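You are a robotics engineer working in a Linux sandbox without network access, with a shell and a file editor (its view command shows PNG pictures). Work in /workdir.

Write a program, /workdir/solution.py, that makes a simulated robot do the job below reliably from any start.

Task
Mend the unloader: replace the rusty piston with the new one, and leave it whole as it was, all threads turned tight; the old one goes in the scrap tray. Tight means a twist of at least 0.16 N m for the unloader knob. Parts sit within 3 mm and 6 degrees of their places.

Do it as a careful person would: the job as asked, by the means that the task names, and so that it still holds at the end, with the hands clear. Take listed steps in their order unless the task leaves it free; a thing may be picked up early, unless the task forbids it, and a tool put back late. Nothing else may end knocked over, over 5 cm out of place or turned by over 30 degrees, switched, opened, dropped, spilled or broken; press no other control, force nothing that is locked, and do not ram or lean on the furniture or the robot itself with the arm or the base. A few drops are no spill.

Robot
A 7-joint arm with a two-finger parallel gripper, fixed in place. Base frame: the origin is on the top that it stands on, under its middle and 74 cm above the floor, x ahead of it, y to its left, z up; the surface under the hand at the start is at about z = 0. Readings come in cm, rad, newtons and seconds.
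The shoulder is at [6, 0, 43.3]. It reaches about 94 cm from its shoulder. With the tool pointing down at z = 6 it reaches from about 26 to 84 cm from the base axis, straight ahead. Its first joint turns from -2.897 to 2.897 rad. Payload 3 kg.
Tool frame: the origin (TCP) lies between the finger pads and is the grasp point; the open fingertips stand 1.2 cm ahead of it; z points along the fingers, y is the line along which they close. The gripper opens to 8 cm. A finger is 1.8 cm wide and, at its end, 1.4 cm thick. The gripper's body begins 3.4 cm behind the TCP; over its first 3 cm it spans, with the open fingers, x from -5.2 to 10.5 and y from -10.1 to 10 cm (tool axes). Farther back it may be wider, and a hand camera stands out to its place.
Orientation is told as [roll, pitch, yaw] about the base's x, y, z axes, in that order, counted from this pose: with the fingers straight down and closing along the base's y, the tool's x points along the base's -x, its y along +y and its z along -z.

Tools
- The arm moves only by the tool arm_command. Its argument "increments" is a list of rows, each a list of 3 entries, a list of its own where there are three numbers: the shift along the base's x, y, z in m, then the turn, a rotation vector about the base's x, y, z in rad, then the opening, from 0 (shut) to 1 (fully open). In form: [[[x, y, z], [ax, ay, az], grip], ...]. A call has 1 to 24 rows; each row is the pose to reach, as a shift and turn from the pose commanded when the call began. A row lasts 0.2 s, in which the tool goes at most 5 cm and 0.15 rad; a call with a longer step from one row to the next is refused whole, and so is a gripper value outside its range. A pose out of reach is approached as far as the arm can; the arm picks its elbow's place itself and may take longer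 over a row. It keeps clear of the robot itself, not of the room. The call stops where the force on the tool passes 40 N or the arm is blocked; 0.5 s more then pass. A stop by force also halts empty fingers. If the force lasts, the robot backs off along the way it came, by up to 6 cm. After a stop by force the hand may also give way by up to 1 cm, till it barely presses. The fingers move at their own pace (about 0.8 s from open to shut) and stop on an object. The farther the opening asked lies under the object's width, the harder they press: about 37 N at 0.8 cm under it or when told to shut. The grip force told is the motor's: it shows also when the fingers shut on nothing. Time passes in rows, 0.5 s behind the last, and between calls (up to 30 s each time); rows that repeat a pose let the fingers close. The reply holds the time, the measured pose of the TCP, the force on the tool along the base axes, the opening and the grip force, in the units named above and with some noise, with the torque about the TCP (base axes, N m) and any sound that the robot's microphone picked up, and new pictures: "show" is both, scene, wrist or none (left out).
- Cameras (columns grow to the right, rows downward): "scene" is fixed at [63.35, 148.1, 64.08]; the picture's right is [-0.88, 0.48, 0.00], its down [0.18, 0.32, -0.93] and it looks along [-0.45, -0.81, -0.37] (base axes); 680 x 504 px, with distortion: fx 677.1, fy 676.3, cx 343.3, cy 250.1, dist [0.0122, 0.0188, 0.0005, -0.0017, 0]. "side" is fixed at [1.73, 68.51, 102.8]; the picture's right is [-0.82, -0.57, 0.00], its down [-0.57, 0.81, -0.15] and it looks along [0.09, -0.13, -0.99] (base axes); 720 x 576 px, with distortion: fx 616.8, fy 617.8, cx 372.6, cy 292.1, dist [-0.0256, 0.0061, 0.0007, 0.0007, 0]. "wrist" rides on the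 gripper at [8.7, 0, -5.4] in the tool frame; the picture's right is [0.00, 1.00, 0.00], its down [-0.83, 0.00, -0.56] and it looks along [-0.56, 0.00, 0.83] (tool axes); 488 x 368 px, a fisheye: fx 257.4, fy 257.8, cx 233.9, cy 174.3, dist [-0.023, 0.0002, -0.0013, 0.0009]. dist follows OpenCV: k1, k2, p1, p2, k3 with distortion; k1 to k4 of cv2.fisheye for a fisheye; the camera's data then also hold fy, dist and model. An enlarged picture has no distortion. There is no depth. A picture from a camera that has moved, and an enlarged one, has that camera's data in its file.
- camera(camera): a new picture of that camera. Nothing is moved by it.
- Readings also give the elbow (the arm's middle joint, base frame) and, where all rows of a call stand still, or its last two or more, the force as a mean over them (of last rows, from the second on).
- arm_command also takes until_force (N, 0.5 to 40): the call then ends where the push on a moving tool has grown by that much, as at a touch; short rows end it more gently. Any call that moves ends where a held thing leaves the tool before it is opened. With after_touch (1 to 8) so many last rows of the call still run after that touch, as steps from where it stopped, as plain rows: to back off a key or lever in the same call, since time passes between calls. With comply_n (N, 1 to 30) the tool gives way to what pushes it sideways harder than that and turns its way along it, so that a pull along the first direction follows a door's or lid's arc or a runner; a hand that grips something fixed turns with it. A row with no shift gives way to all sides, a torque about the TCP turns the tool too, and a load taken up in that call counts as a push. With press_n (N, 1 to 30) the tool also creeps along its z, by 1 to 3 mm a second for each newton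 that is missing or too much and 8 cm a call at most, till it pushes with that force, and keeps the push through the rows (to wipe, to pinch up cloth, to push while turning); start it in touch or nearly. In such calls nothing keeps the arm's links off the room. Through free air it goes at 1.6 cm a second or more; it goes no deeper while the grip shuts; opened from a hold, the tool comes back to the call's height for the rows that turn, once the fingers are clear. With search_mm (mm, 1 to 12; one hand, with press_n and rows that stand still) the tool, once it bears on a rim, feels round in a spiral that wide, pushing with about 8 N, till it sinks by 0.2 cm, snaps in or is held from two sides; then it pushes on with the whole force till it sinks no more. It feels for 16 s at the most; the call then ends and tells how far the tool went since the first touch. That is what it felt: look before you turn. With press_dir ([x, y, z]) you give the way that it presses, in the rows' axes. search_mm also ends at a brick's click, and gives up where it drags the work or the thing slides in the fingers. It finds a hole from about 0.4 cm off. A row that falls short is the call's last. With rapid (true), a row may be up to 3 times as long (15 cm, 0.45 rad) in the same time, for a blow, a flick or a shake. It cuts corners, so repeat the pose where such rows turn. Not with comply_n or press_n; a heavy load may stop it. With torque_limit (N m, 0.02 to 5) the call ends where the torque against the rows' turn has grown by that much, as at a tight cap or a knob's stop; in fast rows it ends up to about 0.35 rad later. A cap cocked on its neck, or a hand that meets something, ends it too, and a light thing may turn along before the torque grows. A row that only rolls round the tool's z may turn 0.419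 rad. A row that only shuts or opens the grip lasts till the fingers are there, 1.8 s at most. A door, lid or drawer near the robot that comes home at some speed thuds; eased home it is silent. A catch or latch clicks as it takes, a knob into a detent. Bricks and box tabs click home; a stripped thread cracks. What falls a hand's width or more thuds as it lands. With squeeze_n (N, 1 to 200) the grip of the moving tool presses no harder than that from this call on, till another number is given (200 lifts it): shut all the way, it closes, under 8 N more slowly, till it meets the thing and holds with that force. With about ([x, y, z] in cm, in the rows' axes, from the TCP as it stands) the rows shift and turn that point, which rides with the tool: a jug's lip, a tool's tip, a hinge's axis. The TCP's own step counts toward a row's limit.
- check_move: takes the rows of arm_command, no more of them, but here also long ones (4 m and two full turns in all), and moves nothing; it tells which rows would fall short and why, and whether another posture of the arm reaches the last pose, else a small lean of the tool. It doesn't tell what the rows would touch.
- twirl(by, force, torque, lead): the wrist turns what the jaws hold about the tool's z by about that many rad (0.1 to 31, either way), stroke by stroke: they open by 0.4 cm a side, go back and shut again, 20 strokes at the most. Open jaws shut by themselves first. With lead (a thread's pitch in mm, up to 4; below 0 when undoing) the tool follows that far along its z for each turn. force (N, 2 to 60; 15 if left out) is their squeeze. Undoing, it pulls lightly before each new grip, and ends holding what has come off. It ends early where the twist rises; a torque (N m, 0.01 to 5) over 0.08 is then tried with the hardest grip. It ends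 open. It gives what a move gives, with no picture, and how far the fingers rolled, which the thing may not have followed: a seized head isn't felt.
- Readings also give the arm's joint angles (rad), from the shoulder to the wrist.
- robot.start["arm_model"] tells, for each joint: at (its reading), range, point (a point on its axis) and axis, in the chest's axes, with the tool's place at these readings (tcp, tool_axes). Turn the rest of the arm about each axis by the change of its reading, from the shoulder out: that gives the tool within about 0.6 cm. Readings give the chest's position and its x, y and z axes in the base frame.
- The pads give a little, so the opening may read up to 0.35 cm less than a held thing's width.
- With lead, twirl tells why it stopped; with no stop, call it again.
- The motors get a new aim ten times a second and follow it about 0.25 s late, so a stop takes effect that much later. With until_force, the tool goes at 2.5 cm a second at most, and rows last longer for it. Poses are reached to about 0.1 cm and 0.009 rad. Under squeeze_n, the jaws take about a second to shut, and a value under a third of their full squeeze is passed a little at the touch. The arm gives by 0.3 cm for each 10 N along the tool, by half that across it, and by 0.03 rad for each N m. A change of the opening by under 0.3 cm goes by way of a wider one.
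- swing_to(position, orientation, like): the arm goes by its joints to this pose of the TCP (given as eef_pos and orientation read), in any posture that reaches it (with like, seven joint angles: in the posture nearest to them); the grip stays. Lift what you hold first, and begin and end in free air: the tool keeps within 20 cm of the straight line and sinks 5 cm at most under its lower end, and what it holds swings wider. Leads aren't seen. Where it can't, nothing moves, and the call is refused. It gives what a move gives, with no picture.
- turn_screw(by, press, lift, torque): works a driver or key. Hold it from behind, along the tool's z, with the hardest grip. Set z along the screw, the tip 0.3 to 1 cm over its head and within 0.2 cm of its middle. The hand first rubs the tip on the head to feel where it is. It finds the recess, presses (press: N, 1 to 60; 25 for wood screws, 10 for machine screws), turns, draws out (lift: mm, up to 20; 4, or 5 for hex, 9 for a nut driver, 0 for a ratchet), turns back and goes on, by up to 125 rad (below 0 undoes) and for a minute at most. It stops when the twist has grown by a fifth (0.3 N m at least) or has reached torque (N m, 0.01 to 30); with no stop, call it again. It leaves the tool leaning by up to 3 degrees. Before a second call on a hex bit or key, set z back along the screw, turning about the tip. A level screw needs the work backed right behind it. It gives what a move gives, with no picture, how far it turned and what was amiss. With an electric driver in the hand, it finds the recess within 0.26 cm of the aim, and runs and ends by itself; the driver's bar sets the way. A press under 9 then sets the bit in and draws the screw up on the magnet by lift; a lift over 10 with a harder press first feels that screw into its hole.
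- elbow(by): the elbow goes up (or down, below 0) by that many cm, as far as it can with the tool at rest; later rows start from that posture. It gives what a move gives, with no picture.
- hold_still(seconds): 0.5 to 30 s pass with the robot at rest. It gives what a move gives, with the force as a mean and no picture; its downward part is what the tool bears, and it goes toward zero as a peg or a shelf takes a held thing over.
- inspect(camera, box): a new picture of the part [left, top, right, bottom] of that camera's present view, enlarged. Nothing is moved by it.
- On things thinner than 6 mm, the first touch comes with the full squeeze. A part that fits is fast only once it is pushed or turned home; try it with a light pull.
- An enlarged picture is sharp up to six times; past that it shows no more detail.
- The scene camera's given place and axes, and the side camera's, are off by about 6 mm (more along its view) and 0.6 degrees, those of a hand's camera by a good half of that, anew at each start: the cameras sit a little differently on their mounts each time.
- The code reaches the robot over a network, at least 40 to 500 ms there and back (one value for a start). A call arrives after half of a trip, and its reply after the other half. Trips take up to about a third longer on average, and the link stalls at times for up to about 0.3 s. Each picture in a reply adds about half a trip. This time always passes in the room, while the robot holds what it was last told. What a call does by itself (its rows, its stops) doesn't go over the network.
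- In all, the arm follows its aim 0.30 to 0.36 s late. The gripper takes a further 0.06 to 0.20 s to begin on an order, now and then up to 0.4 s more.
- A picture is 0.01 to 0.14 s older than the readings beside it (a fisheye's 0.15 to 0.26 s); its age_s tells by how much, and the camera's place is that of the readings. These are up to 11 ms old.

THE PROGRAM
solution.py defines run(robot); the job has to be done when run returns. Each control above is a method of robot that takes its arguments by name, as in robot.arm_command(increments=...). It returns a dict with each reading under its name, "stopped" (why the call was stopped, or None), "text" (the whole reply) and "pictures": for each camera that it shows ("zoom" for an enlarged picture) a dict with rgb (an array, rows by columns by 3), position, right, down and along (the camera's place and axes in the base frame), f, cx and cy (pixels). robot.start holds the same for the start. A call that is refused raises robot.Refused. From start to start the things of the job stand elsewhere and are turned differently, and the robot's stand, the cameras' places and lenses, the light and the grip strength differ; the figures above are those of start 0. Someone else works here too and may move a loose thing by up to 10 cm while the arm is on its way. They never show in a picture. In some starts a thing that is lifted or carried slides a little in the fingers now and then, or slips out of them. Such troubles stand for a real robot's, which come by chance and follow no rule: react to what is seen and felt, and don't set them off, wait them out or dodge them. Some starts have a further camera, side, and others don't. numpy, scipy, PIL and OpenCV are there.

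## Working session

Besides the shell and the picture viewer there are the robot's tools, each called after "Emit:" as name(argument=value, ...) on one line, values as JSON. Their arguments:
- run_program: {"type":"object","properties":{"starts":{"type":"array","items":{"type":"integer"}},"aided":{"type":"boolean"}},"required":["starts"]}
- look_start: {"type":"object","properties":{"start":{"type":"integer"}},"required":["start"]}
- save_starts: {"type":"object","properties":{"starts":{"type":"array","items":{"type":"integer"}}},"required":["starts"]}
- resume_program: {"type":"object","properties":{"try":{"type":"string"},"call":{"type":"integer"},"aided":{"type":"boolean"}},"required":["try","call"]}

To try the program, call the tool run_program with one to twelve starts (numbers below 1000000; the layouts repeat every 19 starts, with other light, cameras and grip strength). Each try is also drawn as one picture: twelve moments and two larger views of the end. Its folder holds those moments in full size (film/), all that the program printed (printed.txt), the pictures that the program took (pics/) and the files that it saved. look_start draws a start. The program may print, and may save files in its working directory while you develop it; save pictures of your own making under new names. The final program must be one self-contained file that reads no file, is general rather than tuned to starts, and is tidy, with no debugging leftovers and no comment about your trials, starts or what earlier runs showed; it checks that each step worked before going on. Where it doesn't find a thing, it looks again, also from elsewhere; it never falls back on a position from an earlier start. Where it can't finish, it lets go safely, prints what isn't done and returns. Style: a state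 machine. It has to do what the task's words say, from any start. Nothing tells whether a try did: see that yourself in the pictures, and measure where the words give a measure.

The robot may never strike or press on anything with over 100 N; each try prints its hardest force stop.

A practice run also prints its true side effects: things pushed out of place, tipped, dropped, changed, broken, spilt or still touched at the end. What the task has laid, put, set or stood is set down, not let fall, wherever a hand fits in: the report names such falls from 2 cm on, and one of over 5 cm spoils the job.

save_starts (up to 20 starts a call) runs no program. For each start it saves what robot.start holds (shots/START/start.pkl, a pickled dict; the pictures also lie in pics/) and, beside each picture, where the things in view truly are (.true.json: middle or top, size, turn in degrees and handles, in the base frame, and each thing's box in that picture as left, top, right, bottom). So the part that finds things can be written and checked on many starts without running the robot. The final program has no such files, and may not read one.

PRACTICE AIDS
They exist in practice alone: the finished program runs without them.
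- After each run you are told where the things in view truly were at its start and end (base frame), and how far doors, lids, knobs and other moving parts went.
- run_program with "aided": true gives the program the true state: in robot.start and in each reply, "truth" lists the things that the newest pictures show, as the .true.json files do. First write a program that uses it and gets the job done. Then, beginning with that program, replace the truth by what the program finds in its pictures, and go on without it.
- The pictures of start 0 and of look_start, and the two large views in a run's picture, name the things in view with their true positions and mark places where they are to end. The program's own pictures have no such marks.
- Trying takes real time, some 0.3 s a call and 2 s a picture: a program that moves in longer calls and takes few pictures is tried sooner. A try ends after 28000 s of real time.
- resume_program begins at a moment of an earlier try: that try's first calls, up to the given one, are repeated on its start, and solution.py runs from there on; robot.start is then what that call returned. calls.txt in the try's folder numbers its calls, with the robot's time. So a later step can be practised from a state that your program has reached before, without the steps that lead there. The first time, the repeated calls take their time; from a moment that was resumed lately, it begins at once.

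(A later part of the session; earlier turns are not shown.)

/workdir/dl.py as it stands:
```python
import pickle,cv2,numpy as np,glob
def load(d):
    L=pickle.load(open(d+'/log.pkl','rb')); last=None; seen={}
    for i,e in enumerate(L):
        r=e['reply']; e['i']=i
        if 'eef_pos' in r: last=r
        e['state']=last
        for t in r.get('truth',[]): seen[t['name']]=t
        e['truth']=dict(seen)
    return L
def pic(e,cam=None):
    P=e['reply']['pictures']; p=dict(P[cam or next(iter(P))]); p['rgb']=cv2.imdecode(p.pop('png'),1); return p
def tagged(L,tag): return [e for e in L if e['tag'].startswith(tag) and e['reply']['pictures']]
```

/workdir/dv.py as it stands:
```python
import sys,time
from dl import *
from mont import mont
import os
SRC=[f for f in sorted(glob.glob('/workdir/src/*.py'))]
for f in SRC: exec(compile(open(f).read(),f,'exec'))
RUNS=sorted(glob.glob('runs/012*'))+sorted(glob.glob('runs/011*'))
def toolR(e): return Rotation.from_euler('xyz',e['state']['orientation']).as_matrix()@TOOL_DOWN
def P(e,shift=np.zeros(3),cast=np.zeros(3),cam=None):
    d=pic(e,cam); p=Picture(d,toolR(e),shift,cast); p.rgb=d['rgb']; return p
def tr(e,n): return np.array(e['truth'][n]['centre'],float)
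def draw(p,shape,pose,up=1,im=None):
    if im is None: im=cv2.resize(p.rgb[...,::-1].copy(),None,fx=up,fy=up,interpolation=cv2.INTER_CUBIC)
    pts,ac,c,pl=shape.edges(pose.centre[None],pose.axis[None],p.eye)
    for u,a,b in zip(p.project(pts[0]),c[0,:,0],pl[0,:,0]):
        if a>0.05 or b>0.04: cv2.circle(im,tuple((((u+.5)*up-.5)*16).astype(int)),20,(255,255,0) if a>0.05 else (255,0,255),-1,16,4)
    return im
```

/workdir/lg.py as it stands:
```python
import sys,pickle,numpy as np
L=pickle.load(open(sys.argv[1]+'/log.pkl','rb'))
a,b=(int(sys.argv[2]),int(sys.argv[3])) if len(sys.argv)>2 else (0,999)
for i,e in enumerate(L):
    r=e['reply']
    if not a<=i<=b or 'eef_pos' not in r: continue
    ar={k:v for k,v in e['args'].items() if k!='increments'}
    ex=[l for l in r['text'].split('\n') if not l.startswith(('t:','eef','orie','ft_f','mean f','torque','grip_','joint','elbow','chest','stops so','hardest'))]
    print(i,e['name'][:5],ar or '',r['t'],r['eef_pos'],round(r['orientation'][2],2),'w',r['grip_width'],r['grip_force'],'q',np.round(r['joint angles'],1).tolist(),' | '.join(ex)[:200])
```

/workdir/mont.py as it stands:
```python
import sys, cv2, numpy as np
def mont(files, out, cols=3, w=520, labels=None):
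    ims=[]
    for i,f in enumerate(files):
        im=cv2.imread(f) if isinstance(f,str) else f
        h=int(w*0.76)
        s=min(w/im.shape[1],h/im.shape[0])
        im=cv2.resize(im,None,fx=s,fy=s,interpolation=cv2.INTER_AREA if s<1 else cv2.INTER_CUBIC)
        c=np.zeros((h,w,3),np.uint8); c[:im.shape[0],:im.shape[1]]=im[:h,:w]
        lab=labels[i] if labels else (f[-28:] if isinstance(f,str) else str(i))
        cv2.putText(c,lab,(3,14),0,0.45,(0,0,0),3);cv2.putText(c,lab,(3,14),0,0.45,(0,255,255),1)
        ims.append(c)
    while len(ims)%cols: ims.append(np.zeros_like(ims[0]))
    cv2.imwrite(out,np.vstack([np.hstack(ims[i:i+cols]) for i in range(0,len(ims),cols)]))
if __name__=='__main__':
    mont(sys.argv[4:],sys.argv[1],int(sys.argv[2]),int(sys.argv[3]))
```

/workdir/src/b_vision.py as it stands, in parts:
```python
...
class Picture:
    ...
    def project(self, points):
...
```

Emit:
run_program(starts=[0,1,6,12,21,23], aided=true)

```text
start 0: the program ran to its end; ended at 741 s after 507 calls; force stops 0; side effects: none; picture: runs/014_start0/film.png
truly, at the start (base frame, cm): new piston middle [4.2, 58.8, 2.5], turned -85.0 degrees; unloader knob middle [13.5, 50.2, 9.7], turned -135.0 degrees; scrap top [3.2, 37.1, 0.4], turned -138.0 degrees; unloader leaflet middle [40.2, 25.8, 13.3], turned -135.0 degrees; scrap tray middle [3.2, 37.1, 1.6], turned -138.0 degrees; manifold nut middle [35.4, 65.3, 1.0], turned 90.0 degrees; manifold nut middle [31.1, 69.9, 1.0], turned 65.0 degrees
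truly, at the end (base frame, cm): new piston middle [13.5, 50.2, 7.9], turned -85.0 degrees; unloader knob middle [13.5, 50.2, 9.7], turned -18.0 degrees; rusty piston middle [3.1, 37.7, 2.9], turned -136.0 degrees; scrap top [3.2, 37.1, 0.4], turned -138.0 degrees; scrap tray middle [3.2, 37.1, 1.6], turned -138.0 degrees; manifold nut middle [31.1, 69.9, 1.0], turned 65.0 degrees; manifold nut middle [35.4, 65.3, 1.0], turned 90.0 degrees; unloader leaflet middle [40.2, 25.8, 13.3], turned -135.0 degrees; seal housing middle [35.1, 73.9, 0.6], turned 50.0 degrees; water seal middle [39.3, 69.2, 0.5], turned 50.0 degrees; pump manifold middle [48.5, 66.1, 2.6], turned -132.0 degrees; water seal middle [43.4, 73.3, 0.5], turned 93.0 degrees; seal housing middle [39.2, 78.0, 0.6], turned 93.0 degrees
n [-0.23 -0.07  1.54] [ 0.1   0.01 -0.99] | true (array([-0.25, -0.02,  1.69]), 0)
[339 t499] lift rusty piston
[340 t502] put_in_tray rusty piston
      hold [-0.02  0.    1.44] [-0.    0.01 -1.  ] seen [-0.24 -0.05  1.7 ] [ 0.    0.01 -1.  ] | true (array([-0.25, -0.02,  1.66]), 0)
the rusty piston has slid by 0.2 cm in the fingers
[347 t510] locate rusty piston
      confirm True [ 3.13 37.59  2.9 ] ax[0. 0. 1.] s0.58 | true (array([ 3.1, 37.7,  2.9]), 0)
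the rusty piston is at the tray
[348 t510] locate new piston
      confirm True [ 4.27 58.79  2.5 ] ax[0. 0. 1.] s0.57 | true (array([ 4.2, 58.8,  2.5]), 0)
[350 t513] pick_up new piston
      hold [-0.05  0.    1.51] [ 0.  0. -1.] seen [-0.12 -0.07  1.59] [ 0. -0. -1.] | true (array([-0.05, -0.04,  1.5 ]), 0)
[361 t527] lift new piston
[362 t529] insert new piston
      hold [-0.05  0.    1.51] [ 0.  0. -1.] seen [-0.14 -0.07  1.6 ] [-0.01 -0.   -1.  ] | true (array([-0.02,  0.01,  1.46]), 0)
[369 t540] locate new piston
      confirm True [13.51 50.13  7.89] ax[0. 0. 1.] s0.19 | true (array([13.5, 50.2,  7.9]), 0)
the new piston is at the unloader
[370 t540] locate spring
      confirm True [27.44 54.05  1.4 ] ax[0. 0. 1.] s0.78 | true (array([27.4, 54.1,  1.4]), 0)
[372 t544] pick_up spring
      hold [-0.03  0.    0.44] [ 0. -0. -1.] seen [-0.27 -0.13  0.66] [-0.04 -0.   -1.  ] | true (array([-0.05,  0.01,  0.47]), 0)
[382 t557] lift spring
[383 t559] insert spring
      hold [-0.03  0.    0.44] [ 0. -0. -1.] seen [-0.38 -0.12  0.75] [-0.03 -0.   -1.  ] | true (array([-0.05, -0.04,  0.5 ]), 0)
[390 t570] locate spring
      confirm True [13.51 50.13 10.54] ax[0. 0. 1.] s0.73 | true (array([13.5, 50.1, 10.6]), 0)
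the spring is at the unloader
[391 t570] locate knob
      confirm True [21.71 40.24  2.9 ] ax[0. 0. 1.] s0.61 | true (array([21.7, 40.2,  2.9]), 0)
[393 t572] pick_up knob
      hold [-0.05  0.    1.36] [ 0. -0. -1.] seen [-0.03 -0.1   1.49] [ 0.04 -0.   -1.  ] | true (array([-0.  ,  0.06,  1.37]), 0)
[404 t586] lift knob
[405 t588] insert knob
      hold [-0.05  0.    1.36] [ 0. -0. -1.] seen [-0.07 -0.13  1.48] [ 0.03 -0.   -1.  ] | true (array([-0.  , -0.01,  1.33]), 0)
[414 t603] locate knob
      confirm True [13.51 50.13 10.29] ax[0. 0. 1.] s0.56 | true (array([13.5, 50.2, 10.3]), 0)
the knob is at the unloader
[415 t603] tighten
the knob took a twist of 0.49 N m
[506 t739] check_knob
[507 t739] finish
done: the new piston is in, the knob is tight and the rusty piston is in the tray

start 1: the program ran to its end; ended at 597 s after 352 calls; force stops 0; side effects: none; picture: runs/014_start1/film.png
truly, at the start (base frame, cm): new piston middle [59.4, 12.6, 2.5], turned 71.0 degrees; unloader knob middle [50.0, 26.0, 9.7], turned 180.0 degrees; scrap top [33.5, 24.0, 0.4], turned 177.0 degrees; scrap tray middle [33.5, 24.0, 1.6], turned 177.0 degrees
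truly, at the end (base frame, cm): new piston middle [50.0, 26.0, 7.9], turned 129.0 degrees; unloader knob middle [50.0, 26.0, 9.7], turned -11.0 degrees; rusty piston middle [33.5, 24.1, 2.9], turned 177.0 degrees; scrap top [33.5, 24.0, 0.4], turned 177.0 degrees; scrap tray middle [33.5, 24.0, 1.6], turned 177.0 degrees; manifold nut middle [76.4, 27.5, 1.0], turned 20.0 degrees; manifold nut middle [76.2, 21.2, 1.0], turned 45.0 degrees; unloader leaflet middle [41.2, -6.5, 13.3], turned -165.0 degrees; seal housing middle [82.1, 27.5, 0.6], turned 5.0 degrees; water seal middle [81.7, 21.2, 0.5], turned 5.0 degrees; pump manifold middle [86.0, 12.5, 2.6], turned -177.0 degrees; water seal middle [87.5, 21.2, 0.5], turned 48.0 degrees; seal housing middle [87.9, 27.5, 0.6], turned 48.0 degrees
7.9]), 0)
[172 t281] pick_up rusty piston
      hold [0.03 0.   1.47] [ 0. -0. -1.] seen [-0.08 -0.03  1.46] [ 0.05 -0.   -1.  ] | true (array([0.08, 0.04, 1.42]), 0)
[182 t298] lift rusty piston
[183 t301] put_in_tray rusty piston
      hold [0.03 0.   1.47] [ 0. -0. -1.] seen [ 0.08 -0.04  1.5 ] [-0.04 -0.   -1.  ] | true (array([0.08, 0.03, 1.37]), 0)
[190 t312] locate rusty piston
      confirm True [33.52 24.04  2.9 ] ax[0. 0. 1.] s0.55 | true (array([33.5, 24.1,  2.9]), 0)
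the rusty piston is at the tray
[191 t312] locate new piston
      confirm True [59.46 12.57  2.5 ] ax[0. 0. 1.] s0.60 | true (array([59.4, 12.6,  2.5]), 0)
[193 t319] pick_up new piston
      hold [-0.04  0.    1.54] [ 0.  0. -1.] seen [-0.09  0.06  1.57] [ 0.  0. -1.] | true (array([ 0.11, -0.02,  1.54]), 0)
[205 t337] lift new piston
[206 t339] insert new piston
      hold [-0.04  0.    1.54] [ 0.  0. -1.] seen [-0.09 -0.02  1.55] [ 0.01  0.   -1.  ] | true (array([0.1 , 0.01, 1.5 ]), 1)
[216 t364] locate new piston
      confirm True [50.08 25.98  7.81] ax[0. 0. 1.] s0.23 | true (array([50. , 26. ,  7.9]), 0)
the new piston is at the unloader
[217 t364] locate spring
      confirm True [64.09 31.91  1.4 ] ax[0. 0. 1.] s0.77 | true (array([64. , 31.9,  1.4]), 0)
[219 t367] pick_up spring
      hold [0.04 0.   0.39] [ 0.  0. -1.] seen [0.   0.01 0.43] [ 0.03 -0.   -1.  ] | true (array([0.12, 0.  , 0.38]), 0)
[227 t381] lift spring
[228 t383] insert spring
      hold [0.04 0.   0.39] [ 0.  0. -1.] seen [-0.15  0.01  0.48] [-0.01  0.   -1.  ] | true (array([0.15, 0.01, 0.37]), 0)
[235 t395] locate spring
      confirm True [50.08 25.98 10.62] ax[0. 0. 1.] s0.47 | true (array([50. , 26.1, 10.6]), 0)
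the spring is at the unloader
[236 t395] locate knob
      confirm True [50.24 37.88  2.9 ] ax[0. 0. 1.] s0.62 | true (array([50.1, 37.9,  2.9]), 0)
[238 t399] pick_up knob
      hold [0.01 0.   1.47] [-0.    0.01 -1.  ] seen [0.08 0.05 1.58] [ 0.06  0.01 -1.  ] | true (array([0.19, 0.04, 1.45]), 0)
[251 t419] lift knob
[252 t421] insert knob
      hold [0.01 0.   1.47] [-0.    0.01 -1.  ] seen [0.02 0.   1.47] [ 0.03  0.01 -1.  ] | true (array([ 0.15, -0.  ,  1.43]), 0)
[259 t435] locate knob
      confirm True [50.08 25.98 10.3 ] ax[0. 0. 1.] s0.40 | true (array([50. , 26. , 10.3]), 0)
the knob is at the unloader
[260 t435] tighten
the knob took a twist of 0.36 N m
[351 t594] check_knob
[352 t594] finish
done: the new piston is in, the knob is tight and the rusty piston is in the tray

start 6: the program ran to its end; ended at 589 s after 394 calls; force stops 0; side effects: none; picture: runs/014_start6/film.png
truly, at the start (base frame, cm): new piston middle [57.0, -27.6, 2.5], turned 100.0 degrees; unloader knob middle [53.7, -16.9, 9.7], turned 135.0 degrees; scrap top [40.7, -6.7, 0.4], turned 132.0 degrees; scrap tray middle [40.7, -6.7, 1.6], turned 132.0 degrees
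truly, at the end (base frame, cm): new piston middle [53.7, -16.9, 7.9], turned 155.0 degrees; unloader knob middle [53.7, -16.9, 9.7], turned -77.0 degrees; rusty piston middle [41.0, -6.7, 2.9], turned -162.0 degrees; scrap top [40.7, -6.7, 0.4], turned 132.0 degrees; unloader leaflet middle [33.2, -29.8, 13.3], turned 150.0 degrees; scrap tray middle [40.7, -6.7, 1.6], turned 132.0 degrees; manifold nut middle [73.5, -34.5, 1.0], turned -25.0 degrees; manifold nut middle [68.9, -38.9, 1.0], turned 0.0 degrees; seal housing middle [77.5, -38.6, 0.6], turned -40.0 degrees; water seal middle [72.8, -42.8, 0.5], turned -40.0 degrees; pump manifold middle [69.7, -51.9, 2.6], turned 138.0 degrees; water seal middle [76.9, -46.9, 0.5], turned 3.0 degrees; seal housing middle [81.6, -42.7, 0.6], turned 3.0 degrees
 -6.7,  2.9]), 0)
the rusty piston is at the tray
[221 t316] locate new piston
      confirm True [ 56.97 -27.69   2.51] ax[0. 0. 1.] s0.51 | true (array([ 57. , -27.6,   2.5]), 0)
[223 t322] pick_up new piston
      hold [-0.04  0.    1.49] [ 0.  0. -1.] seen [-0.12  0.02  1.59] [ 0.  0. -1.] | true (array([ 0.05, -0.02,  1.5 ]), 0)
[232 t334] lift new piston
[233 t336] insert new piston
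      hold [-0.04  0.    1.49] [ 0.  0. -1.] seen [-0.06 -0.05  2.1 ] [ 0.06 -0.   -1.  ] | true (array([ 0.1 , -0.07,  2.9 ]), 1)
the new piston has slid by 0.5 cm in the fingers
      hold [0.02 0.   2.  ] [ 0.05  0.   -1.  ] seen [ 0.04 -0.03  1.77] [ 0.03 -0.   -1.  ] | true (array([ 0.08, -0.01,  2.67]), 7)
the new piston has slid by 0.3 cm in the fingers
      hold [0.12 0.   1.67] [ 0.02  0.   -1.  ] seen [ 0.22 -0.    2.3 ] [ 0.08 -0.   -1.  ] | true (array([-0.04, -0.04,  2.58]), 2)
the new piston has slid by 0.6 cm in the fingers
[252 t381] locate new piston
      confirm True [ 53.73 -17.     7.81] ax[0. 0. 1.] s0.20 | true (array([ 53.7, -16.9,   7.9]), 0)
the new piston is at the unloader
[253 t381] locate spring
      confirm True [ 69.61 -16.98   1.4 ] ax[0. 0. 1.] s0.78 | true (array([ 69.6, -16.9,   1.4]), 0)
[255 t384] pick_up spring
      hold [-0.02  0.    0.52] [ 0.  0. -1.] seen [-0.18 -0.01  0.61] [-0.05 -0.   -1.  ] | true (array([-0.01, -0.04,  0.5 ]), 0)
[264 t397] lift spring
[265 t398] insert spring
      hold [-0.02  0.    0.52] [ 0.  0. -1.] seen [-0.26 -0.02  0.63] [-0.02  0.   -1.  ] | true (array([-0.02, -0.06,  0.47]), 0)
[274 t412] locate spring
      confirm True [ 53.73 -17.    10.6 ] ax[0. 0. 1.] s0.64 | true (array([ 53.7, -17. ,  10.6]), 0)
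the spring is at the unloader
[275 t412] locate knob
      confirm True [61.79 -7.06  2.9 ] ax[0. 0. 1.] s0.57 | true (array([61.8, -7. ,  2.9]), 0)
[277 t415] pick_up knob
      hold [0.01 0.   1.38] [-0.01 -0.   -1.  ] seen [0.02 0.   1.49] [ 0.07 -0.   -1.  ] | true (array([ 0.01, -0.03,  1.38]), 0)
[288 t429] lift knob
[289 t431] insert knob
      hold [0.01 0.   1.38] [-0.01 -0.   -1.  ] seen [0.03 0.03 1.46] [ 0.08 -0.   -1.  ] | true (array([-0.05, -0.01,  1.33]), 0)
[296 t444] locate knob
      confirm True [ 53.73 -17.    10.21] ax[0. 0. 1.] s0.59 | true (array([ 53.7, -16.9,  10.3]), 0)
the knob is at the unloader
[297 t444] tighten
the knob took a twist of 0.34 N m
[393 t587] check_knob
[394 t587] finish
done: the new piston is in, the knob is tight and the rusty piston is in the tray

start 12: the program ran to its end; ended at 441 s after 216 calls; force stops 0; side effects: none; picture: runs/014_start12/film.png
truly, at the start (base frame, cm): new piston middle [54.9, 5.6, 2.5], turned 65.0 degrees; unloader knob middle [40.0, 16.0, 9.7], turned 180.0 degrees; scrap top [23.5, 14.0, 0.4], turned 177.0 degrees; manifold nut middle [66.4, 17.5, 1.0], turned 20.0 degrees; manifold nut middle [66.2, 11.2, 1.0], turned 45.0 degrees; unloader leaflet middle [39.5, -11.5, 13.3], turned 172.0 degrees; seal housing middle [72.1, 17.5, 0.6], turned 5.0 degrees; water seal middle [71.7, 11.2, 0.5], turned 5.0 degrees; scrap tray middle [23.5, 14.0, 1.6], turned 177.0 degrees; pump manifold middle [76.0, 2.5, 2.6], turned -177.0 degrees; seal housing middle [77.9, 17.5, 0.6], turned 48.0 degrees; water seal middle [77.5, 11.2, 0.5], turned 48.0 degrees
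truly, at the end (base frame, cm): new piston middle [54.9, 5.6, 2.5], turned 65.0 degrees; unloader spring middle [54.0, 17.9, 1.4], turned -170.0 degrees; unloader knob middle [38.0, 28.1, 2.9], turned -29.0 degrees; rusty piston middle [37.7, 6.5, 0.9], turned -176.0 degrees; scrap top [23.5, 14.0, 0.4], turned 177.0 degrees; scrap tray middle [23.5, 14.0, 1.6], turned 177.0 degrees; unloader leaflet middle [39.5, -11.5, 13.3], turned 172.0 degrees; manifold nut middle [66.4, 17.5, 1.0], turned 20.0 degrees; manifold nut middle [66.2, 11.2, 1.0], turned 45.0 degrees; seal housing middle [72.1, 17.5, 0.6], turned 5.0 degrees; water seal middle [71.7, 11.2, 0.5], turned 5.0 degrees; pump manifold middle [76.0, 2.5, 2.6], turned -177.0 degrees; water seal middle [77.5, 11.2, 0.5], turned 48.0 degrees; seal housing middle [77.9, 17.5, 0.6], turned 48.0 degrees
 t287] locate spring
      confirm True [54.   17.86  1.4 ] ax[0. 0. 1.] s0.80 | true (array([54. , 17.9,  1.4]), 0)
the spring is at the bench
[152 t287] locate rusty piston
      confirm True [39.99 15.95  7.84] ax[0. 0. 1.] s0.35 | true (array([40. , 16. ,  7.9]), 0)
[154 t291] pick_up rusty piston
      hold [-0.01  0.    1.49] [ 0.   -0.01 -1.  ] seen [-0.23  0.08  0.38] [ 0.13 -0.01 -0.99] | true (array([ 0.01, -0.02,  1.43]), 1)
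[166 t313] lift rusty piston
lift: the part left the fingers
[167 t317] recover rusty piston
[170 t326] locate rusty piston
      sightings ['[40.16 15.97  8.7 ] ax[0. 0. 1.] s0.50']
      confirm True [40.16 15.97  8.07] ax[0. 0. 1.] s0.34 | true (array([40. , 16. ,  7.9]), 0)
[175 t333] pick_up rusty piston
      hold [0.04 0.   1.43] [ 0.  0. -1.] seen [-0.37  0.05  0.78] [ 0.21 -0.   -0.98] | true (array([-0.12, -0.01,  1.6 ]), 0)
[188 t356] lift rusty piston
[189 t360] put_in_tray rusty piston
      hold [0.04 0.   1.43] [ 0.  0. -1.] seen [-0.02 -0.    1.56] [ 0. -0. -1.] | true (array([-0.15,  0.01,  1.62]), 0)
the rusty piston has slid by 0.9 cm in the fingers
put_in_tray: a move stopped short: out of reach
[193 t370] recover rusty piston
[194 t373] put_in_tray rusty piston
put_in_tray: no free way there
[194 t373] recover rusty piston
[195 t377] put_in_tray rusty piston
put_in_tray: a move stopped short: out of reach
[196 t378] recover rusty piston
[197 t380] put_in_tray rusty piston
put_in_tray: a move stopped short: out of reach
[198 t381] recover rusty piston
[199 t383] put_in_tray rusty piston
put_in_tray: a move stopped short: out of reach
[200 t384] recover rusty piston
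[201 t386] put_in_tray rusty piston
put_in_tray: a move stopped short: out of reach
[202 t387] recover rusty piston
[203 t389] put_in_tray rusty piston
put_in_tray: a move stopped short: out of reach
[204 t390] recover rusty piston
[205 t392] put_in_tray rusty piston
put_in_tray: no free way there
[207 t398] recover rusty piston
[208 t402] put_in_tray rusty piston
put_in_tray: no free way there
[208 t402] recover rusty piston
[209 t405] put_in_tray rusty piston
put_in_tray: no free way there
[209 t405] recover rusty piston
[210 t409] put_in_tray rusty piston
put_in_tray: no free way there
[210 t409] recover rusty piston
[211 t412] put_in_tray rusty piston
put_in_tray: no free way there
stopped, as no free way there; not done: rusty piston to the tray, new piston to the unloader, spring to the unloader, knob to the unloader, tightening the knob

start 21: the program ran to its end; ended at 558 s after 350 calls; force stops 0; side effects: none; picture: runs/014_start21/film.png
truly, at the start (base frame, cm): new piston middle [23.1, -55.1, 2.5], turned 62.0 degrees; unloader knob middle [16.0, -45.0, 9.7], turned 90.0 degrees; scrap top [14.0, -28.5, 0.4], turned 87.0 degrees; scrap tray middle [14.0, -28.5, 1.6], turned 87.0 degrees
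truly, at the end (base frame, cm): new piston middle [16.0, -45.0, 7.9], turned 44.0 degrees; unloader knob middle [16.0, -45.0, 9.7], turned -134.0 degrees; rusty piston middle [14.3, -28.1, 2.9], turned 24.0 degrees; scrap top [14.0, -28.5, 0.4], turned 87.0 degrees; unloader leaflet middle [-8.4, -44.5, 13.3], turned 78.0 degrees; scrap tray middle [14.0, -28.5, 1.6], turned 87.0 degrees; manifold nut middle [17.5, -71.4, 1.0], turned -70.0 degrees; manifold nut middle [11.2, -71.2, 1.0], turned -45.0 degrees; seal housing middle [17.5, -77.1, 0.6], turned -85.0 degrees; water seal middle [11.2, -76.7, 0.5], turned -85.0 degrees; pump manifold middle [2.5, -81.0, 2.6], turned 93.0 degrees; water seal middle [11.2, -82.5, 0.5], turned -42.0 degrees; seal housing middle [17.5, -82.9, 0.6], turned -42.0 degrees
rue (array([-0.03, -0.05,  1.65]), 0)
[177 t276] lift rusty piston
[178 t279] put_in_tray rusty piston
      hold [0.05 0.   1.64] [-0.  0. -1.] seen [-0.04 -0.05  1.7 ] [ 0.02  0.   -1.  ] | true (array([-0.04,  0.01,  1.61]), 2)
the rusty piston has slid by 1.1 cm in the fingers
[185 t290] locate rusty piston
      confirm True [ 14.27 -28.14   2.9 ] ax[0. 0. 1.] s0.42 | true (array([ 14.3, -28.1,   2.9]), 0)
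the rusty piston is at the tray
[186 t290] locate new piston
      confirm True [ 23.06 -55.12   2.51] ax[0. 0. 1.] s0.63 | true (array([ 23.1, -55.1,   2.5]), 0)
[188 t294] pick_up new piston
      hold [0.   0.   1.52] [-0.   -0.01 -1.  ] seen [-0.07  0.02  1.59] [ 0.   -0.01 -1.  ] | true (array([-0.04, -0.04,  1.54]), 1)
[198 t309] lift new piston
[199 t311] insert new piston
      hold [0.   0.   1.52] [-0.   -0.01 -1.  ] seen [-0.13  0.01  1.61] [-0.01 -0.01 -1.  ] | true (array([-0.01, -0.01,  1.56]), 0)
[206 t328] locate new piston
      confirm True [ 15.97 -45.09   7.9 ] ax[0. 0. 1.] s0.23 | true (array([ 16. , -45. ,   7.9]), 0)
the new piston is at the unloader
[207 t328] locate spring
      confirm True [ 12.07 -59.13   1.4 ] ax[0. 0. 1.] s0.78 | true (array([ 12.1, -59.1,   1.4]), 0)
[209 t332] pick_up spring
      hold [-0.08  0.    0.5 ] [-0. -0. -1.] seen [-0.13 -0.    0.51] [-0.02 -0.   -1.  ] | true (array([-0.23, -0.01,  0.48]), 0)
[221 t350] lift spring
[222 t352] insert spring
      hold [-0.08  0.    0.5 ] [-0. -0. -1.] seen [-0.2   0.    0.53] [-0.02 -0.   -1.  ] | true (array([-0.17,  0.03,  0.49]), 0)
[229 t364] locate spring
      confirm True [ 15.97 -45.09  10.57] ax[0. 0. 1.] s0.55 | true (array([ 16. , -45.1,  10.6]), 0)
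the spring is at the unloader
[230 t364] locate knob
      confirm True [ 27.97 -45.06   2.9 ] ax[0. 0. 1.] s0.60 | true (array([ 28. , -45. ,   2.9]), 0)
[232 t367] pick_up knob
      hold [-0.04  0.    1.49] [ 0. -0. -1.] seen [ 0.04 -0.02  1.66] [ 0.09 -0.   -1.  ] | true (array([-0.1 , -0.08,  1.48]), 0)
[244 t385] lift knob
[245 t387] insert knob
      hold [-0.04  0.    1.49] [ 0. -0. -1.] seen [-0.01  0.03  1.65] [ 0.1  -0.   -0.99] | true (array([-0.19, -0.02,  1.51]), 0)
[254 t403] locate knob
      confirm True [ 15.97 -45.09  10.35] ax[0. 0. 1.] s0.47 | true (array([ 16. , -45. ,  10.3]), 0)
the knob is at the unloader
[255 t403] tighten
the knob took a twist of 0.34 N m
[349 t555] check_knob
[350 t555] finish
done: the new piston is in, the knob is tight and the rusty piston is in the tray

start 23: the program ran to its end; ended at 529 s after 352 calls; force stops 0; side effects: none; picture: runs/014_start23/film.png
truly, at the start (base frame, cm): new piston middle [39.9, 59.7, 2.5], turned -21.0 degrees; unloader knob middle [41.7, 50.2, 9.7], turned -135.0 degrees; scrap top [31.5, 37.1, 0.4], turned -138.0 degrees; unloader leaflet middle [53.9, 28.2, 13.3], turned -127.0 degrees; scrap tray middle [31.5, 37.1, 1.6], turned -138.0 degrees
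truly, at the end (base frame, cm): new piston middle [41.7, 50.2, 7.9], turned -21.0 degrees; unloader knob middle [41.7, 50.2, 9.7], turned 27.0 degrees; rusty piston middle [31.4, 36.8, 2.9], turned -134.0 degrees; scrap top [31.5, 37.1, 0.4], turned -138.0 degrees; scrap tray middle [31.5, 37.1, 1.6], turned -138.0 degrees; unloader leaflet middle [53.9, 28.2, 13.3], turned -127.0 degrees; manifold nut middle [59.3, 69.9, 1.0], turned 65.0 degrees; manifold nut middle [63.7, 65.3, 1.0], turned 90.0 degrees; seal housing middle [63.4, 73.9, 0.6], turned 50.0 degrees; water seal middle [67.5, 69.2, 0.5], turned 50.0 degrees; pump manifold middle [76.7, 66.1, 2.6], turned -132.0 degrees; water seal middle [71.6, 73.3, 0.5], turned 93.0 degrees; seal housing middle [67.5, 78.1, 0.6], turned 93.0 degrees

[171 t251] pick_up rusty piston
      hold [-0.06  0.    1.52] [-0.  0. -1.] seen [-0.13 -0.01  1.48] [ 0.03 -0.   -1.  ] | true (array([-0.1 , -0.01,  1.49]), 0)
[183 t268] lift rusty piston
[184 t271] put_in_tray rusty piston
      hold [-0.06  0.    1.52] [-0.  0. -1.] seen [-0.02  0.01  1.48] [-0.01 -0.   -1.  ] | true (array([-0.2 , -0.01,  1.44]), 0)
[191 t281] locate rusty piston
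      confirm True [31.43 36.8   2.9 ] ax[0. 0. 1.] s0.48 | true (array([31.4, 36.8,  2.9]), 0)
the rusty piston is at the tray
[192 t281] locate new piston
      confirm True [39.9  59.64  2.5 ] ax[0. 0. 1.] s0.63 | true (array([39.9, 59.7,  2.5]), 0)
[194 t285] pick_up new piston
      hold [0.04 0.   1.5 ] [ 0.  0. -1.] seen [-0.03  0.04  1.59] [-0.  0. -1.] | true (array([-0.08,  0.  ,  1.5 ]), 1)
[204 t299] lift new piston
[205 t301] insert new piston
      hold [0.04 0.   1.5 ] [ 0.  0. -1.] seen [ 0.01 -0.01  1.53] [ 0.01 -0.   -1.  ] | true (array([-0.03, -0.05,  1.45]), 1)
[214 t315] locate new piston
      confirm True [41.79 50.12  7.87] ax[0. 0. 1.] s0.21 | true (array([41.7, 50.2,  7.9]), 0)
the new piston is at the unloader
[215 t315] locate spring
      confirm True [27.71 64.11  1.4 ] ax[0. 0. 1.] s0.83 | true (array([27.7, 64.2,  1.4]), 0)
[217 t318] pick_up spring
      hold [0.03 0.   0.51] [-0.  0. -1.] seen [-0.    0.03  0.56] [-0.04  0.   -1.  ] | true (array([-0.06,  0.07,  0.52]), 0)
[228 t334] lift spring
[229 t336] insert spring
      hold [0.03 0.   0.51] [-0.  0. -1.] seen [-0.05  0.    0.52] [-0.02  0.   -1.  ] | true (array([-0.15,  0.  ,  0.51]), 0)
[238 t351] locate spring
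      confirm True [41.79 50.12 10.66] ax[0. 0. 1.] s0.38 | true (array([41.7, 50.3, 10.6]), 0)
the spring is at the unloader
[239 t351] locate knob
      confirm True [27.77 52.04  2.9 ] ax[0. 0. 1.] s0.53 | true (array([27.7, 52.1,  2.9]), 0)
[241 t354] pick_up knob
      hold [0.03 0.   1.4 ] [-0.  0. -1.] seen [0.18 0.03 1.52] [ 0.12  0.   -0.99] | true (array([-0.01,  0.05,  1.39]), 0)
[254 t371] lift knob
[255 t373] insert knob
      hold [0.03 0.   1.4 ] [-0.  0. -1.] seen [0.23 0.   1.47] [ 0.14  0.   -0.99] | true (array([-0.04,  0.02,  1.43]), 0)
[263 t388] locate knob
      confirm True [41.79 50.12 10.28] ax[0. 0. 1.] s0.58 | true (array([41.7, 50.2, 10.3]), 0)
the knob is at the unloader
[264 t388] tighten
the knob took a twist of 0.33 N m
[351 t527] check_knob
[352 t527] finish
done: the new piston is in, the knob is tight and the rusty piston is in the tray
```

```bash
cd /workdir; for s in 0 1 6 12 21 23; do echo "== $s"; grep -v -E "^\[|hold \[|confirm True|is at the" runs/014_start$s/printed.txt | cut -c1-200 | head -40; done; sed -n 1,75p runs/014_start0/printed.txt | cut -c1-170
```

```text
== 0
      K [13.51 50.13  0.  ] [-0.29  0.23  0.1 ] 0.58 (array([13.5, 50.2,  9.7]), 0) [0.45, 0.72, 0.45]
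      sightings ['[34.35 66.59  2.5 ] ax[ 0.  0. -1.] s0.25']
      confirm False [34.35 66.59  2.5 ] ax[ 0.  0. -1.] s0.25 | true (array([ 4.2, 58.8,  2.5]), 0)
      examine False None | true (array([ 4.2, 58.8,  2.5]), 0)
      sightings ['[34.63 65.37  2.5 ] ax[ 0.  0. -1.] s0.30', '[13.34 49.41  7.9 ] ax[0. 0. 1.] s0.27', '[16.5  85.87  2.5 ] ax[ 0.  0. -1.] s0.26']
      confirm False [34.63 65.37  2.5 ] ax[ 0.  0. -1.] s0.30 | true (array([ 4.2, 58.8,  2.5]), 0)
      examine False None | true (array([ 4.2, 58.8,  2.5]), 0)
      confirm False None | true (array([ 4.2, 58.8,  2.5]), 0)
      examine False None | true (array([ 4.2, 58.8,  2.5]), 0)
      sightings ['[15.4  51.98  1.7 ] ax[-0.49 -0.87  0.  ] s0.24', '[ 4.2  58.61  2.5 ] ax[0. 0. 1.] s0.36', '[35.74 65.02  2.5 ] ax[ 0.  0. -1.] s0.33', '[44.   42.58  0.9 ] ax[-0.79 -0.61  0.  ] s0
      confirm False None | true (array([13.5, 50.2,  7.9]), 0)
      sightings ['[13.64 50.2   8.7 ] ax[0. 0. 1.] s0.37', '[21.6  41.62  2.5 ] ax[ 0.  0. -1.] s0.26']
      confirm False None | true (array([13.5, 50.2,  7.9]), 0)
      examine False None | true (array([13.5, 50.2,  7.9]), 0)
      confirm False [21.6  41.62  2.5 ] ax[ 0.  0. -1.] s0.26 | true (array([13.5, 50.2,  7.9]), 0)
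      examine False None | true (array([13.5, 50.2,  7.9]), 0)
      sightings ['[14.44 49.54 10.3 ] ax[0. 0. 1.] s0.40']
      confirm False None | true (array([13.5, 50.2,  7.9]), 0)
      examine False None | true (array([13.5, 50.2,  7.9]), 0)
      sightings ['[13.47 49.91  8.7 ] ax[0. 0. 1.] s0.45']
      confirm False None | true (array([13.5, 50.2,  7.9]), 0)
      examine False None | true (array([13.5, 50.2,  7.9]), 0)
      sightings ['[20.03 39.92  2.5 ] ax[ 0.  0. -1.] s0.38']
      confirm False [20.03 39.92  2.5 ] ax[ 0.  0. -1.] s0.38 | true (array([13.5, 50.2,  7.9]), 0)
      examine False None | true (array([13.5, 50.2,  7.9]), 0)
      examine False None | true (array([13.5, 50.2,  7.9]), 0)
      sightings ['[23.33 40.    2.5 ] ax[ 0.  0. -1.] s0.26', '[13.94 49.83  8.3 ] ax[0. 0. 1.] s0.41']
      confirm False None | true (array([13.5, 50.2,  7.9]), 0)
      examine True [13.43 50.15  7.78] ax[ 0.14 -0.43  0.89] s0.35 | true (array([13.5, 50.2,  7.9]), 0)
pick_up: the fingers closed to 2.84 cm, not to 1.8
      confirm False [13.43 50.15  7.78] ax[ 0.14 -0.43  0.89] s0.35 | true (array([13.5, 50.2,  7.9]), 0)
      sightings ['[12.81 49.65  7.9 ] ax[0. 0. 1.] s0.38', '[ 7.97 40.05  2.9 ] ax[ 0.  0. -1.] s0.38', '[19.96 39.88  2.5 ] ax[ 0.  0. -1.] s0.39']
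      confirm False [19.96 39.88  2.5 ] ax[ 0.  0. -1.] s0.39 | true (array([13.5, 50.2,  7.9]), 0)
      examine False None | true (array([13.5, 50.2,  7.9]), 0)
      confirm False [ 7.97 40.05  2.9 ] ax[ 0.  0. -1.] s0.38 | true (array([13.5, 50.2,  7.9]), 0)
      examine False None | true (array([13.5, 50.2,  7.9]), 0)
      sightings ['[19.97 40.23  2.5 ] ax[ 0.  0. -1.] s0.36', '[13.02 50.24  9.1 ] ax[0. 0. 1.] s0.41']
      confirm False None | true (array([13.5, 50.2,  7.9]), 0)
      examine False None | true (array([13.5, 50.2,  7.9]), 0)
      confirm False [19.97 40.23  2.5 ] ax[ 0.  0. -1.] s0.36 | true (array([13.5, 50.2,  7.9]), 0)
== 1
      K [50.08 25.98  0.  ] [ 0.32  0.1  -0.6 ] 0.58 (array([50. , 26. ,  9.7]), 0) [0.57, 0.74, 0.46]
      sightings ['[49.45 26.9   8.3 ] ax[0. 0. 1.] s0.26', '[59.51 12.56  2.5 ] ax[0. 0. 1.] s0.38', '[76.18 22.03  2.5 ] ax[ 0.  0. -1.] s0.28']
      confirm False None | true (array([50. , 26. ,  7.9]), 0)
      sightings ['[50.2  25.91  8.7 ] ax[0. 0. 1.] s0.39', '[49.06 37.79  0.9 ] ax[-0.73  0.68  0.  ] s0.29']
      confirm False None | true (array([50. , 26. ,  7.9]), 0)
      examine True [50.05 26.01  7.85] ax[0. 0. 1.] s0.35 | true (array([50. , 26. ,  7.9]), 0)
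the knob took a twist of 0.36 N m
done: the new piston is in, the knob is tight and the rusty piston is in the tray
== 6
      K [ 53.73 -17.     0.  ] [ 0.28  0.17 -0.33] 0.57 (array([ 53.7, -16.9,   9.7]), 0) [0.38, 0.73, 0.52]
      sightings ['[ 56.8  -26.54   2.5 ] ax[ 0.  0. -1.] s0.27', '[ 70.24 -37.77   2.5 ] ax[ 0.  0. -1.] s0.28']
      confirm False [ 70.24 -37.77   2.5 ] ax[ 0.  0. -1.] s0.28 | true (array([ 57. , -27.6,   2.5]), 0)
      examine False None | true (array([ 57. , -27.6,   2.5]), 0)
      confirm False [ 56.8  -26.54   2.5 ] ax[ 0.  0. -1.] s0.27 | true (array([ 57. , -27.6,   2.5]), 0)
      examine True [ 56.98 -27.67   2.51] ax[0. 0. 1.] s0.37 | true (array([ 57. , -27.6,   2.5]), 0)
      confirm False None | true (array([ 53.7, -16.9,   7.9]), 0)
      sightings ['[ 53.84 -17.06   8.7 ] ax[0. 0. 1.] s0.46']
      confirm False None | true (array([ 53.7, -16.9,   7.9]), 0)
      examine False None | true (array([ 53.7, -16.9,   7.9]), 0)
      sightings ['[ 53.75 -17.11   8.7 ] ax[0. 0. 1.] s0.36', '[61.15 -6.06  0.9 ] ax[-0.45 -0.89  0.  ] s0.39']
      confirm False [61.15 -6.06  0.9 ] ax[-0.45 -0.89  0.  ] s0.39 | true (array([ 53.7, -16.9,   7.9]), 0)
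      examine False None | true (array([ 53.7, -16.9,   7.9]), 0)
      confirm False None | true (array([ 53.7, -16.9,   7.9]), 0)
      examine False None | true (array([ 53.7, -16.9,   7.9]), 0)
      sightings ['[ 53.7  -17.02   8.3 ] ax[0. 0. 1.] s0.45']
the rusty piston has slid by 0.2 cm in the fingers
the new piston has slid by 0.5 cm in the fingers
the new piston has slid by 0.3 cm in the fingers
the new piston has slid by 0.6 cm in the fingers
the knob took a twist of 0.34 N m
done: the new piston is in, the knob is tight and the rusty piston is in the tray
== 12
      K [39.99 15.95  0.  ] [-0.42  0.33  0.14] 0.59 (array([40. , 16. ,  9.7]), 0) [0.56, 0.71, 0.48]
      sightings ['[54.85  5.49  2.5 ] ax[0. 0. 1.] s0.41']
lift: the part left the fingers
      sightings ['[40.16 15.97  8.7 ] ax[0. 0. 1.] s0.50']
the rusty piston has slid by 0.9 cm in the fingers
put_in_tray: a move stopped short: out of reach
put_in_tray: no free way there
put_in_tray: a move stopped short: out of reach
put_in_tray: a move stopped short: out of reach
put_in_tray: a move stopped short: out of reach
put_in_tray: a move stopped short: out of reach
put_in_tray: a move stopped short: out of reach
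put_in_tray: no free way there
put_in_tray: no free way there
put_in_tray: no free way there
put_in_tray: no free way there
put_in_tray: no free way there
stopped, as no free way there; not done: rusty piston to the tray, new piston to the unloader, spring to the unloader, knob to the unloader, tightening the knob
== 21
      K [ 15.97 -45.09   0.  ] [0.18 0.27 0.05] 0.59 (array([ 16. , -45. ,   9.7]), 0) [0.6, 0.73, 0.49]
      sightings ['[ 16.32 -47.97   1.7 ] ax[0.53 0.85 0.  ] s0.25', '[ 23.1  -53.97   2.5 ] ax[ 0.  0. -1.] s0.30', '[ 12.75 -71.78   2.5 ] ax[ 0.  0. -1.] s0.28']
      confirm False [ 23.1  -53.97   2.5 ] ax[ 0.  0. -1.] s0.30 | true (array([ 23.1, -55.1,   2.5]), 0)
      examine True [ 23.07 -55.14   2.51] ax[0. 0. 1.] s0.50 | true (array([ 23.1, -55.1,   2.5]), 0)
the rusty piston has slid by 1.1 cm in the fingers
the knob took a twist of 0.34 N m
done: the new piston is in, the knob is tight and the rusty piston is in the tray
== 23
      K [41.79 50.12  0.  ] [0.18 0.14 0.18] 0.59 (array([41.7, 50.2,  9.7]), 0) [0.63, 0.76, 0.49]
      sightings ['[44.73 50.66  3.3 ] ax[0. 0. 1.] s0.26', '[39.3  59.14  2.5 ] ax[0. 0. 1.] s0.28', '[63.16 66.98  2.5 ] ax[ 0.  0. -1.] s0.28']
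the knob took a twist of 0.33 N m
done: the new piston is in, the knob is tight and the rusty piston is in the tray
[1 t0] find_unloader new piston
[5 t6] survey new piston
      K [13.51 50.13  0.  ] [-0.29  0.23  0.1 ] 0.58 (array([13.5, 50.2,  9.7]), 0) [0.45, 0.72, 0.45]
[29 t43] locate new piston
      sightings ['[34.35 66.59  2.5 ] ax[ 0.  0. -1.] s0.25']
      confirm False [34.35 66.59  2.5 ] ax[ 0.  0. -1.] s0.25 | true (array([ 4.2, 58.8,  2.5]), 0)
      examine False None | true (array([ 4.2, 58.8,  2.5]), 0)
      sightings ['[34.63 65.37  2.5 ] ax[ 0.  0. -1.] s0.30', '[13.34 49.41  7.9 ] ax[0. 0. 1.] s0.27', '[16.5  85.87  2.5 ] ax[ 0.  0. -1.] s0.26']
      confirm False [34.63 65.37  2.5 ] ax[ 0.  0. -1.] s0.30 | true (array([ 4.2, 58.8,  2.5]), 0)
      examine False None | true (array([ 4.2, 58.8,  2.5]), 0)
      confirm False None | true (array([ 4.2, 58.8,  2.5]), 0)
      examine False None | true (array([ 4.2, 58.8,  2.5]), 0)
      sightings ['[15.4  51.98  1.7 ] ax[-0.49 -0.87  0.  ] s0.24', '[ 4.2  58.61  2.5 ] ax[0. 0. 1.] s0.36', '[35.74 65.02  2.5 ] ax[ 0.  0. -1.] s0.33', '[44.   42.58  
      confirm True [ 4.28 58.77  2.5 ] ax[0. 0. 1.] s0.57 | true (array([ 4.2, 58.8,  2.5]), 0)
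the new piston is at the bench
[72 t100] locate knob
      confirm True [13.51 50.13  9.71] ax[0. 0. 1.] s0.54 | true (array([13.5, 50.2,  9.7]), 0)
[74 t103] unscrew knob
      hold [0.  0.  1.4] [ 0.  0. -1.] seen [0.13 0.02 1.47] [ 0.09 -0.   -1.  ] | true (array([0.02, 0.01, 1.45]), 0)
[170 t237] lift knob
[171 t240] put_on_bench knob
      hold [0.  0.  1.4] [ 0.  0. -1.] seen [0.16 0.   1.4 ] [ 0.08  0.   -1.  ] | true (array([-0.04,  0.01,  1.49]), 0)
[178 t249] locate knob
      confirm True [21.66 40.2   2.9 ] ax[0. 0. 1.] s0.56 | true (array([21.7, 40.2,  2.9]), 0)
the knob is at the bench
[179 t249] locate spring
      confirm True [13.51 50.13 10.59] ax[0. 0. 1.] s0.75 | true (array([13.5, 50.2, 10.6]), 0)
[181 t252] pick_up spring
      hold [0.03 0.   0.47] [-0. -0. -1.] seen [-0.03 -0.01  0.49] [-0.02 -0.   -1.  ] | true (array([0.01, 0.05, 0.45]), 0)
[190 t265] lift spring
[191 t267] put_on_bench spring
      hold [0.03 0.   0.47] [-0. -0. -1.] seen [-0.07 -0.01  0.54] [-0. -0. -1.] | true (array([-0.02, -0.02,  0.48]), 0)
[198 t276] locate spring
      confirm True [27.41 54.1   1.4 ] ax[0. 0. 1.] s0.78 | true (array([27.4, 54.1,  1.4]), 0)
the spring is at the bench
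[199 t276] locate rusty piston
      confirm False None | true (array([13.5, 50.2,  7.9]), 0)
      sightings ['[13.64 50.2   8.7 ] ax[0. 0. 1.] s0.37', '[21.6  41.62  2.5 ] ax[ 0.  0. -1.] s0.26']
      confirm False None | true (array([13.5, 50.2,  7.9]), 0)
      examine False None | true (array([13.5, 50.2,  7.9]), 0)
      confirm False [21.6  41.62  2.5 ] ax[ 0.  0. -1.] s0.26 | true (array([13.5, 50.2,  7.9]), 0)
      examine False None | true (array([13.5, 50.2,  7.9]), 0)
      sightings ['[14.44 49.54 10.3 ] ax[0. 0. 1.] s0.40']
      confirm False None | true (array([13.5, 50.2,  7.9]), 0)
      examine False None | true (array([13.5, 50.2,  7.9]), 0)
      sightings ['[13.47 49.91  8.7 ] ax[0. 0. 1.] s0.45']
      confirm False None | true (array([13.5, 50.2,  7.9]), 0)
      examine False None | true (array([13.5, 50.2,  7.9]), 0)
      sightings ['[20.03 39.92  2.5 ] ax[ 0.  0. -1.] s0.38']
      confirm False [20.03 39.92  2.5 ] ax[ 0.  0. -1.] s0.38 | true (array([13.5, 50.2,  7.9]), 0)
      examine False None | true (array([13.5, 50.2,  7.9]), 0)
      examine False None | true (array([13.5, 50.2,  7.9]), 0)
      sightings ['[23.33 40.    2.5 ] ax[ 0.  0. -1.] s0.26', '[13.94 49.83  8.3 ] ax[0. 0. 1.] s0.41']
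      confirm False None | true (array([13.5, 50.2,  7.9]), 0)
      examine True [13.43 50.15  7.78] ax[ 0.14 -0.43  0.89] s0.35 | true (array([13.5, 50.2,  7.9]), 0)
[269 t378] pick_up rusty piston
pick_up: the fingers closed to 2.84 cm, not to 1.8
[282 t405] recover rusty piston
[285 t411] locate rusty piston
      confirm False [13.43 50.15  7.78] ax[ 0.14 -0.43  0.89] s0.35 | true (array([13.5, 50.2,  7.9]), 0)
      sightings ['[12.81 49.65  7.9 ] ax[0. 0. 1.] s0.38', '[ 7.97 40.05  2.9 ] ax[ 0.  0. -1.] s0.38', '[19.96 39.88  2.5 ] ax[ 0.  0. -1.] s0.39']
      confirm False [19.96 39.88  2.5 ] ax[ 0.  0. -1.] s0.39 | true (array([13.5, 50.2,  7.9]), 0)
      examine False None | true (array([13.5, 50.2,  7.9]), 0)
      confirm False [ 7.97 40.05  2.9 ] ax[ 0.  0. -1.] s0.38 | true (array([13.5, 50.2,  7.9]), 0)
      examine False None | true (array([13.5, 50.2,  7.9]), 0)
      sightings ['[19.97 40.23  2.5 ] ax[ 0.  0. -1.] s0.36', '[13.02 50.24  9.1 ] ax[0. 0. 1.] s0.41']
      confirm False None | true (array([13.5, 50.2,  7.9]), 0)
      examine False None | true (array([13.5, 50.2,  7.9]), 0)
      confirm False [19.97 40.23  2.5 ] ax[ 0.  0. -1.] s0.36 | true (array([13.5, 50.2,  7.9]), 0)
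      examine False None | true (array([13.5, 50.2,  7.9]), 0)
      sightings ['[13.52 49.97  8.7 ] ax[0. 0. 1.] s0.52']
      confirm True [13.52 49.97  8.1 ] ax[0. 0. 1.] s0.38 | true (array([13.5, 50.2,  7.9]), 0)
[328 t485] pick_up rusty piston
      hold [-0.02  0.    1.44] [-0.    0.01 -1.  ] seen [-0.23 -0.07  1.54] [ 0.1   0.01 -0.99] | true (array([-0.25, -0.02,  1.69]), 0)
[339 t499] lift rusty piston
```

```bash
cd /workdir; python lg.py runs/014_start6 230 253 | cut -c1-250; cat > t15.py <<'E'
from dv import *
ims=[];labs=[]
for d in sorted(glob.glob('runs/014*')):
    L=load(d)
    es=tagged(L,'confirm rusty')[:1]+tagged(L,'see_hold rusty')[-2:]+tagged(L,'confirm new')[-1:]
    es+=[e for e in tagged(L,'sightings new') if (lambda p: np.abs(p.project(tr(e,'new piston'))-p.size/2).max()<p.size[0]*0.3)(P(e))][:1]
    es+=tagged(L,'see_hold new')[-1:]
    for e in (es+es)[:6]:
        ims.append(pic(e)['rgb'][...,::-1].copy()); labs.append(d[14:]+' %d '%e['i']+e['tag'])
mont(ims,'v/m.png',6,330,labs)
E
python t15.py
```

```text
230 arm_c {'squeeze_n': 25} 333.7 [57.0, -27.65, 4.0] -1.9 w 1.69 22.6 q [-0.2, 0.9, -0.2, 2.0, 0.5, 0.4, 1.0] 
232 arm_c {'until_force': 8} 336.2 [56.98, -27.65, 6.0] -1.9 w 1.12 23.3 q [-0.2, 0.8, -0.3, 2.0, 0.5, 0.4, 1.1] 
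233 arm_c  339.4 [53.71, -16.84, 13.7] -1.04 w 1.12 23.4 q [-0.1, 0.5, -0.2, 2.3, 0.2, 0.3, 0.5] 
235 arm_c  341.1 [53.84, -17.01, 13.22] -1.04 w 1.12 23.2 q [-0.2, 0.5, -0.2, 2.3, 0.3, 0.4, 0.5] 
236 arm_c  342.4 [53.77, -17.08, 13.18] -1.04 w 1.12 23.1 q [-0.2, 0.5, -0.2, 2.3, 0.3, 0.4, 0.5] 
237 arm_c {'until_force': 4} 343.5 [53.83, -17.13, 13.14] -1.04 w 1.12 23.7 q [-0.2, 0.5, -0.2, 2.3, 0.3, 0.4, 0.5] stopped in row 3: the force on the tool changed by as much as was asked; the commanded pose now lies on the row's line, as far along a
238 arm_c {'press_n': 9, 'search_mm': 4} 354.6 [54.2, -17.33, 12.02] -1.03 w 1.12 23.0 q [-0.2, 0.5, -0.2, 2.3, 0.3, 0.4, 0.5] the tool went since the first touch: [0.28, -0.13, -1.09] | stopped in row 6: it sank and bears again, or is held from two 
239 arm_c  356.3 [54.19, -17.37, 14.16] -1.03 w 1.12 23.4 q [-0.1, 0.5, -0.2, 2.3, 0.2, 0.5, 0.5] 
241 arm_c  358.0 [53.83, -17.18, 12.86] -1.04 w 1.12 23.0 q [-0.2, 0.5, -0.2, 2.3, 0.3, 0.4, 0.5] 
242 arm_c {'until_force': 4} 360.3 [53.85, -17.13, 10.56] -1.04 w 1.12 23.3 q [-0.2, 0.6, -0.1, 2.3, 0.3, 0.3, 0.5] stopped in row 8: the force on the tool changed by as much as was asked; the commanded pose now lies on the row's line, as far along a
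243 arm_c {'press_n': 9, 'search_mm': 4} 366.8 [53.66, -17.04, 10.51] -1.04 w 1.12 23.3 q [-0.2, 0.6, -0.1, 2.3, 0.3, 0.3, 0.5] the tool went since the first touch: [-0.19, 0.08, -0.05] | stopped in row 6: it sank and bears again, or is held from two
244 arm_c  368.9 [53.6, -17.0, 13.88] -1.04 w 1.12 23.1 q [-0.2, 0.5, -0.2, 2.3, 0.3, 0.4, 0.5] 
246 arm_c  370.5 [53.93, -17.47, 13.38] -1.04 w 1.12 23.7 q [-0.2, 0.5, -0.2, 2.3, 0.3, 0.4, 0.5] 
247 arm_c  371.9 [54.0, -17.37, 13.34] -1.05 w 1.12 23.5 q [-0.2, 0.5, -0.2, 2.3, 0.3, 0.4, 0.5] 
248 arm_c {'until_force': 4} 373.9 [53.99, -17.29, 11.55] -1.05 w 1.12 23.7 q [-0.2, 0.5, -0.1, 2.3, 0.3, 0.4, 0.5] stopped in row 7: the force on the tool changed by as much as was asked; the commanded pose now lies on the row's line, as far along a
249 arm_c {'press_n': 9, 'search_mm': 4} 377.7 [53.82, -17.11, 10.47] -1.05 w 1.12 22.7 q [-0.2, 0.6, -0.1, 2.3, 0.3, 0.4, 0.5] the tool went since the first touch: [-0.18, 0.19, -1.01] | stopped in row 6: it sank and bears again, or is held from two
250 arm_c  379.1 [53.82, -17.11, 10.46] -1.05 w 4.02 0.0 q [-0.2, 0.6, -0.1, 2.3, 0.3, 0.4, 0.5] 
251 arm_c  381.0 [53.87, -17.15, 15.97] -1.05 w 4.02 0.1 q [-0.2, 0.4, -0.2, 2.3, 0.3, 0.5, 0.5] 
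253 arm_c  384.5 [69.69, -17.03, 7.35] -0.23 w 4.02 0.0 q [-0.2, 0.9, -0.0, 1.7, 0.1, 0.6, -0.1] 
```

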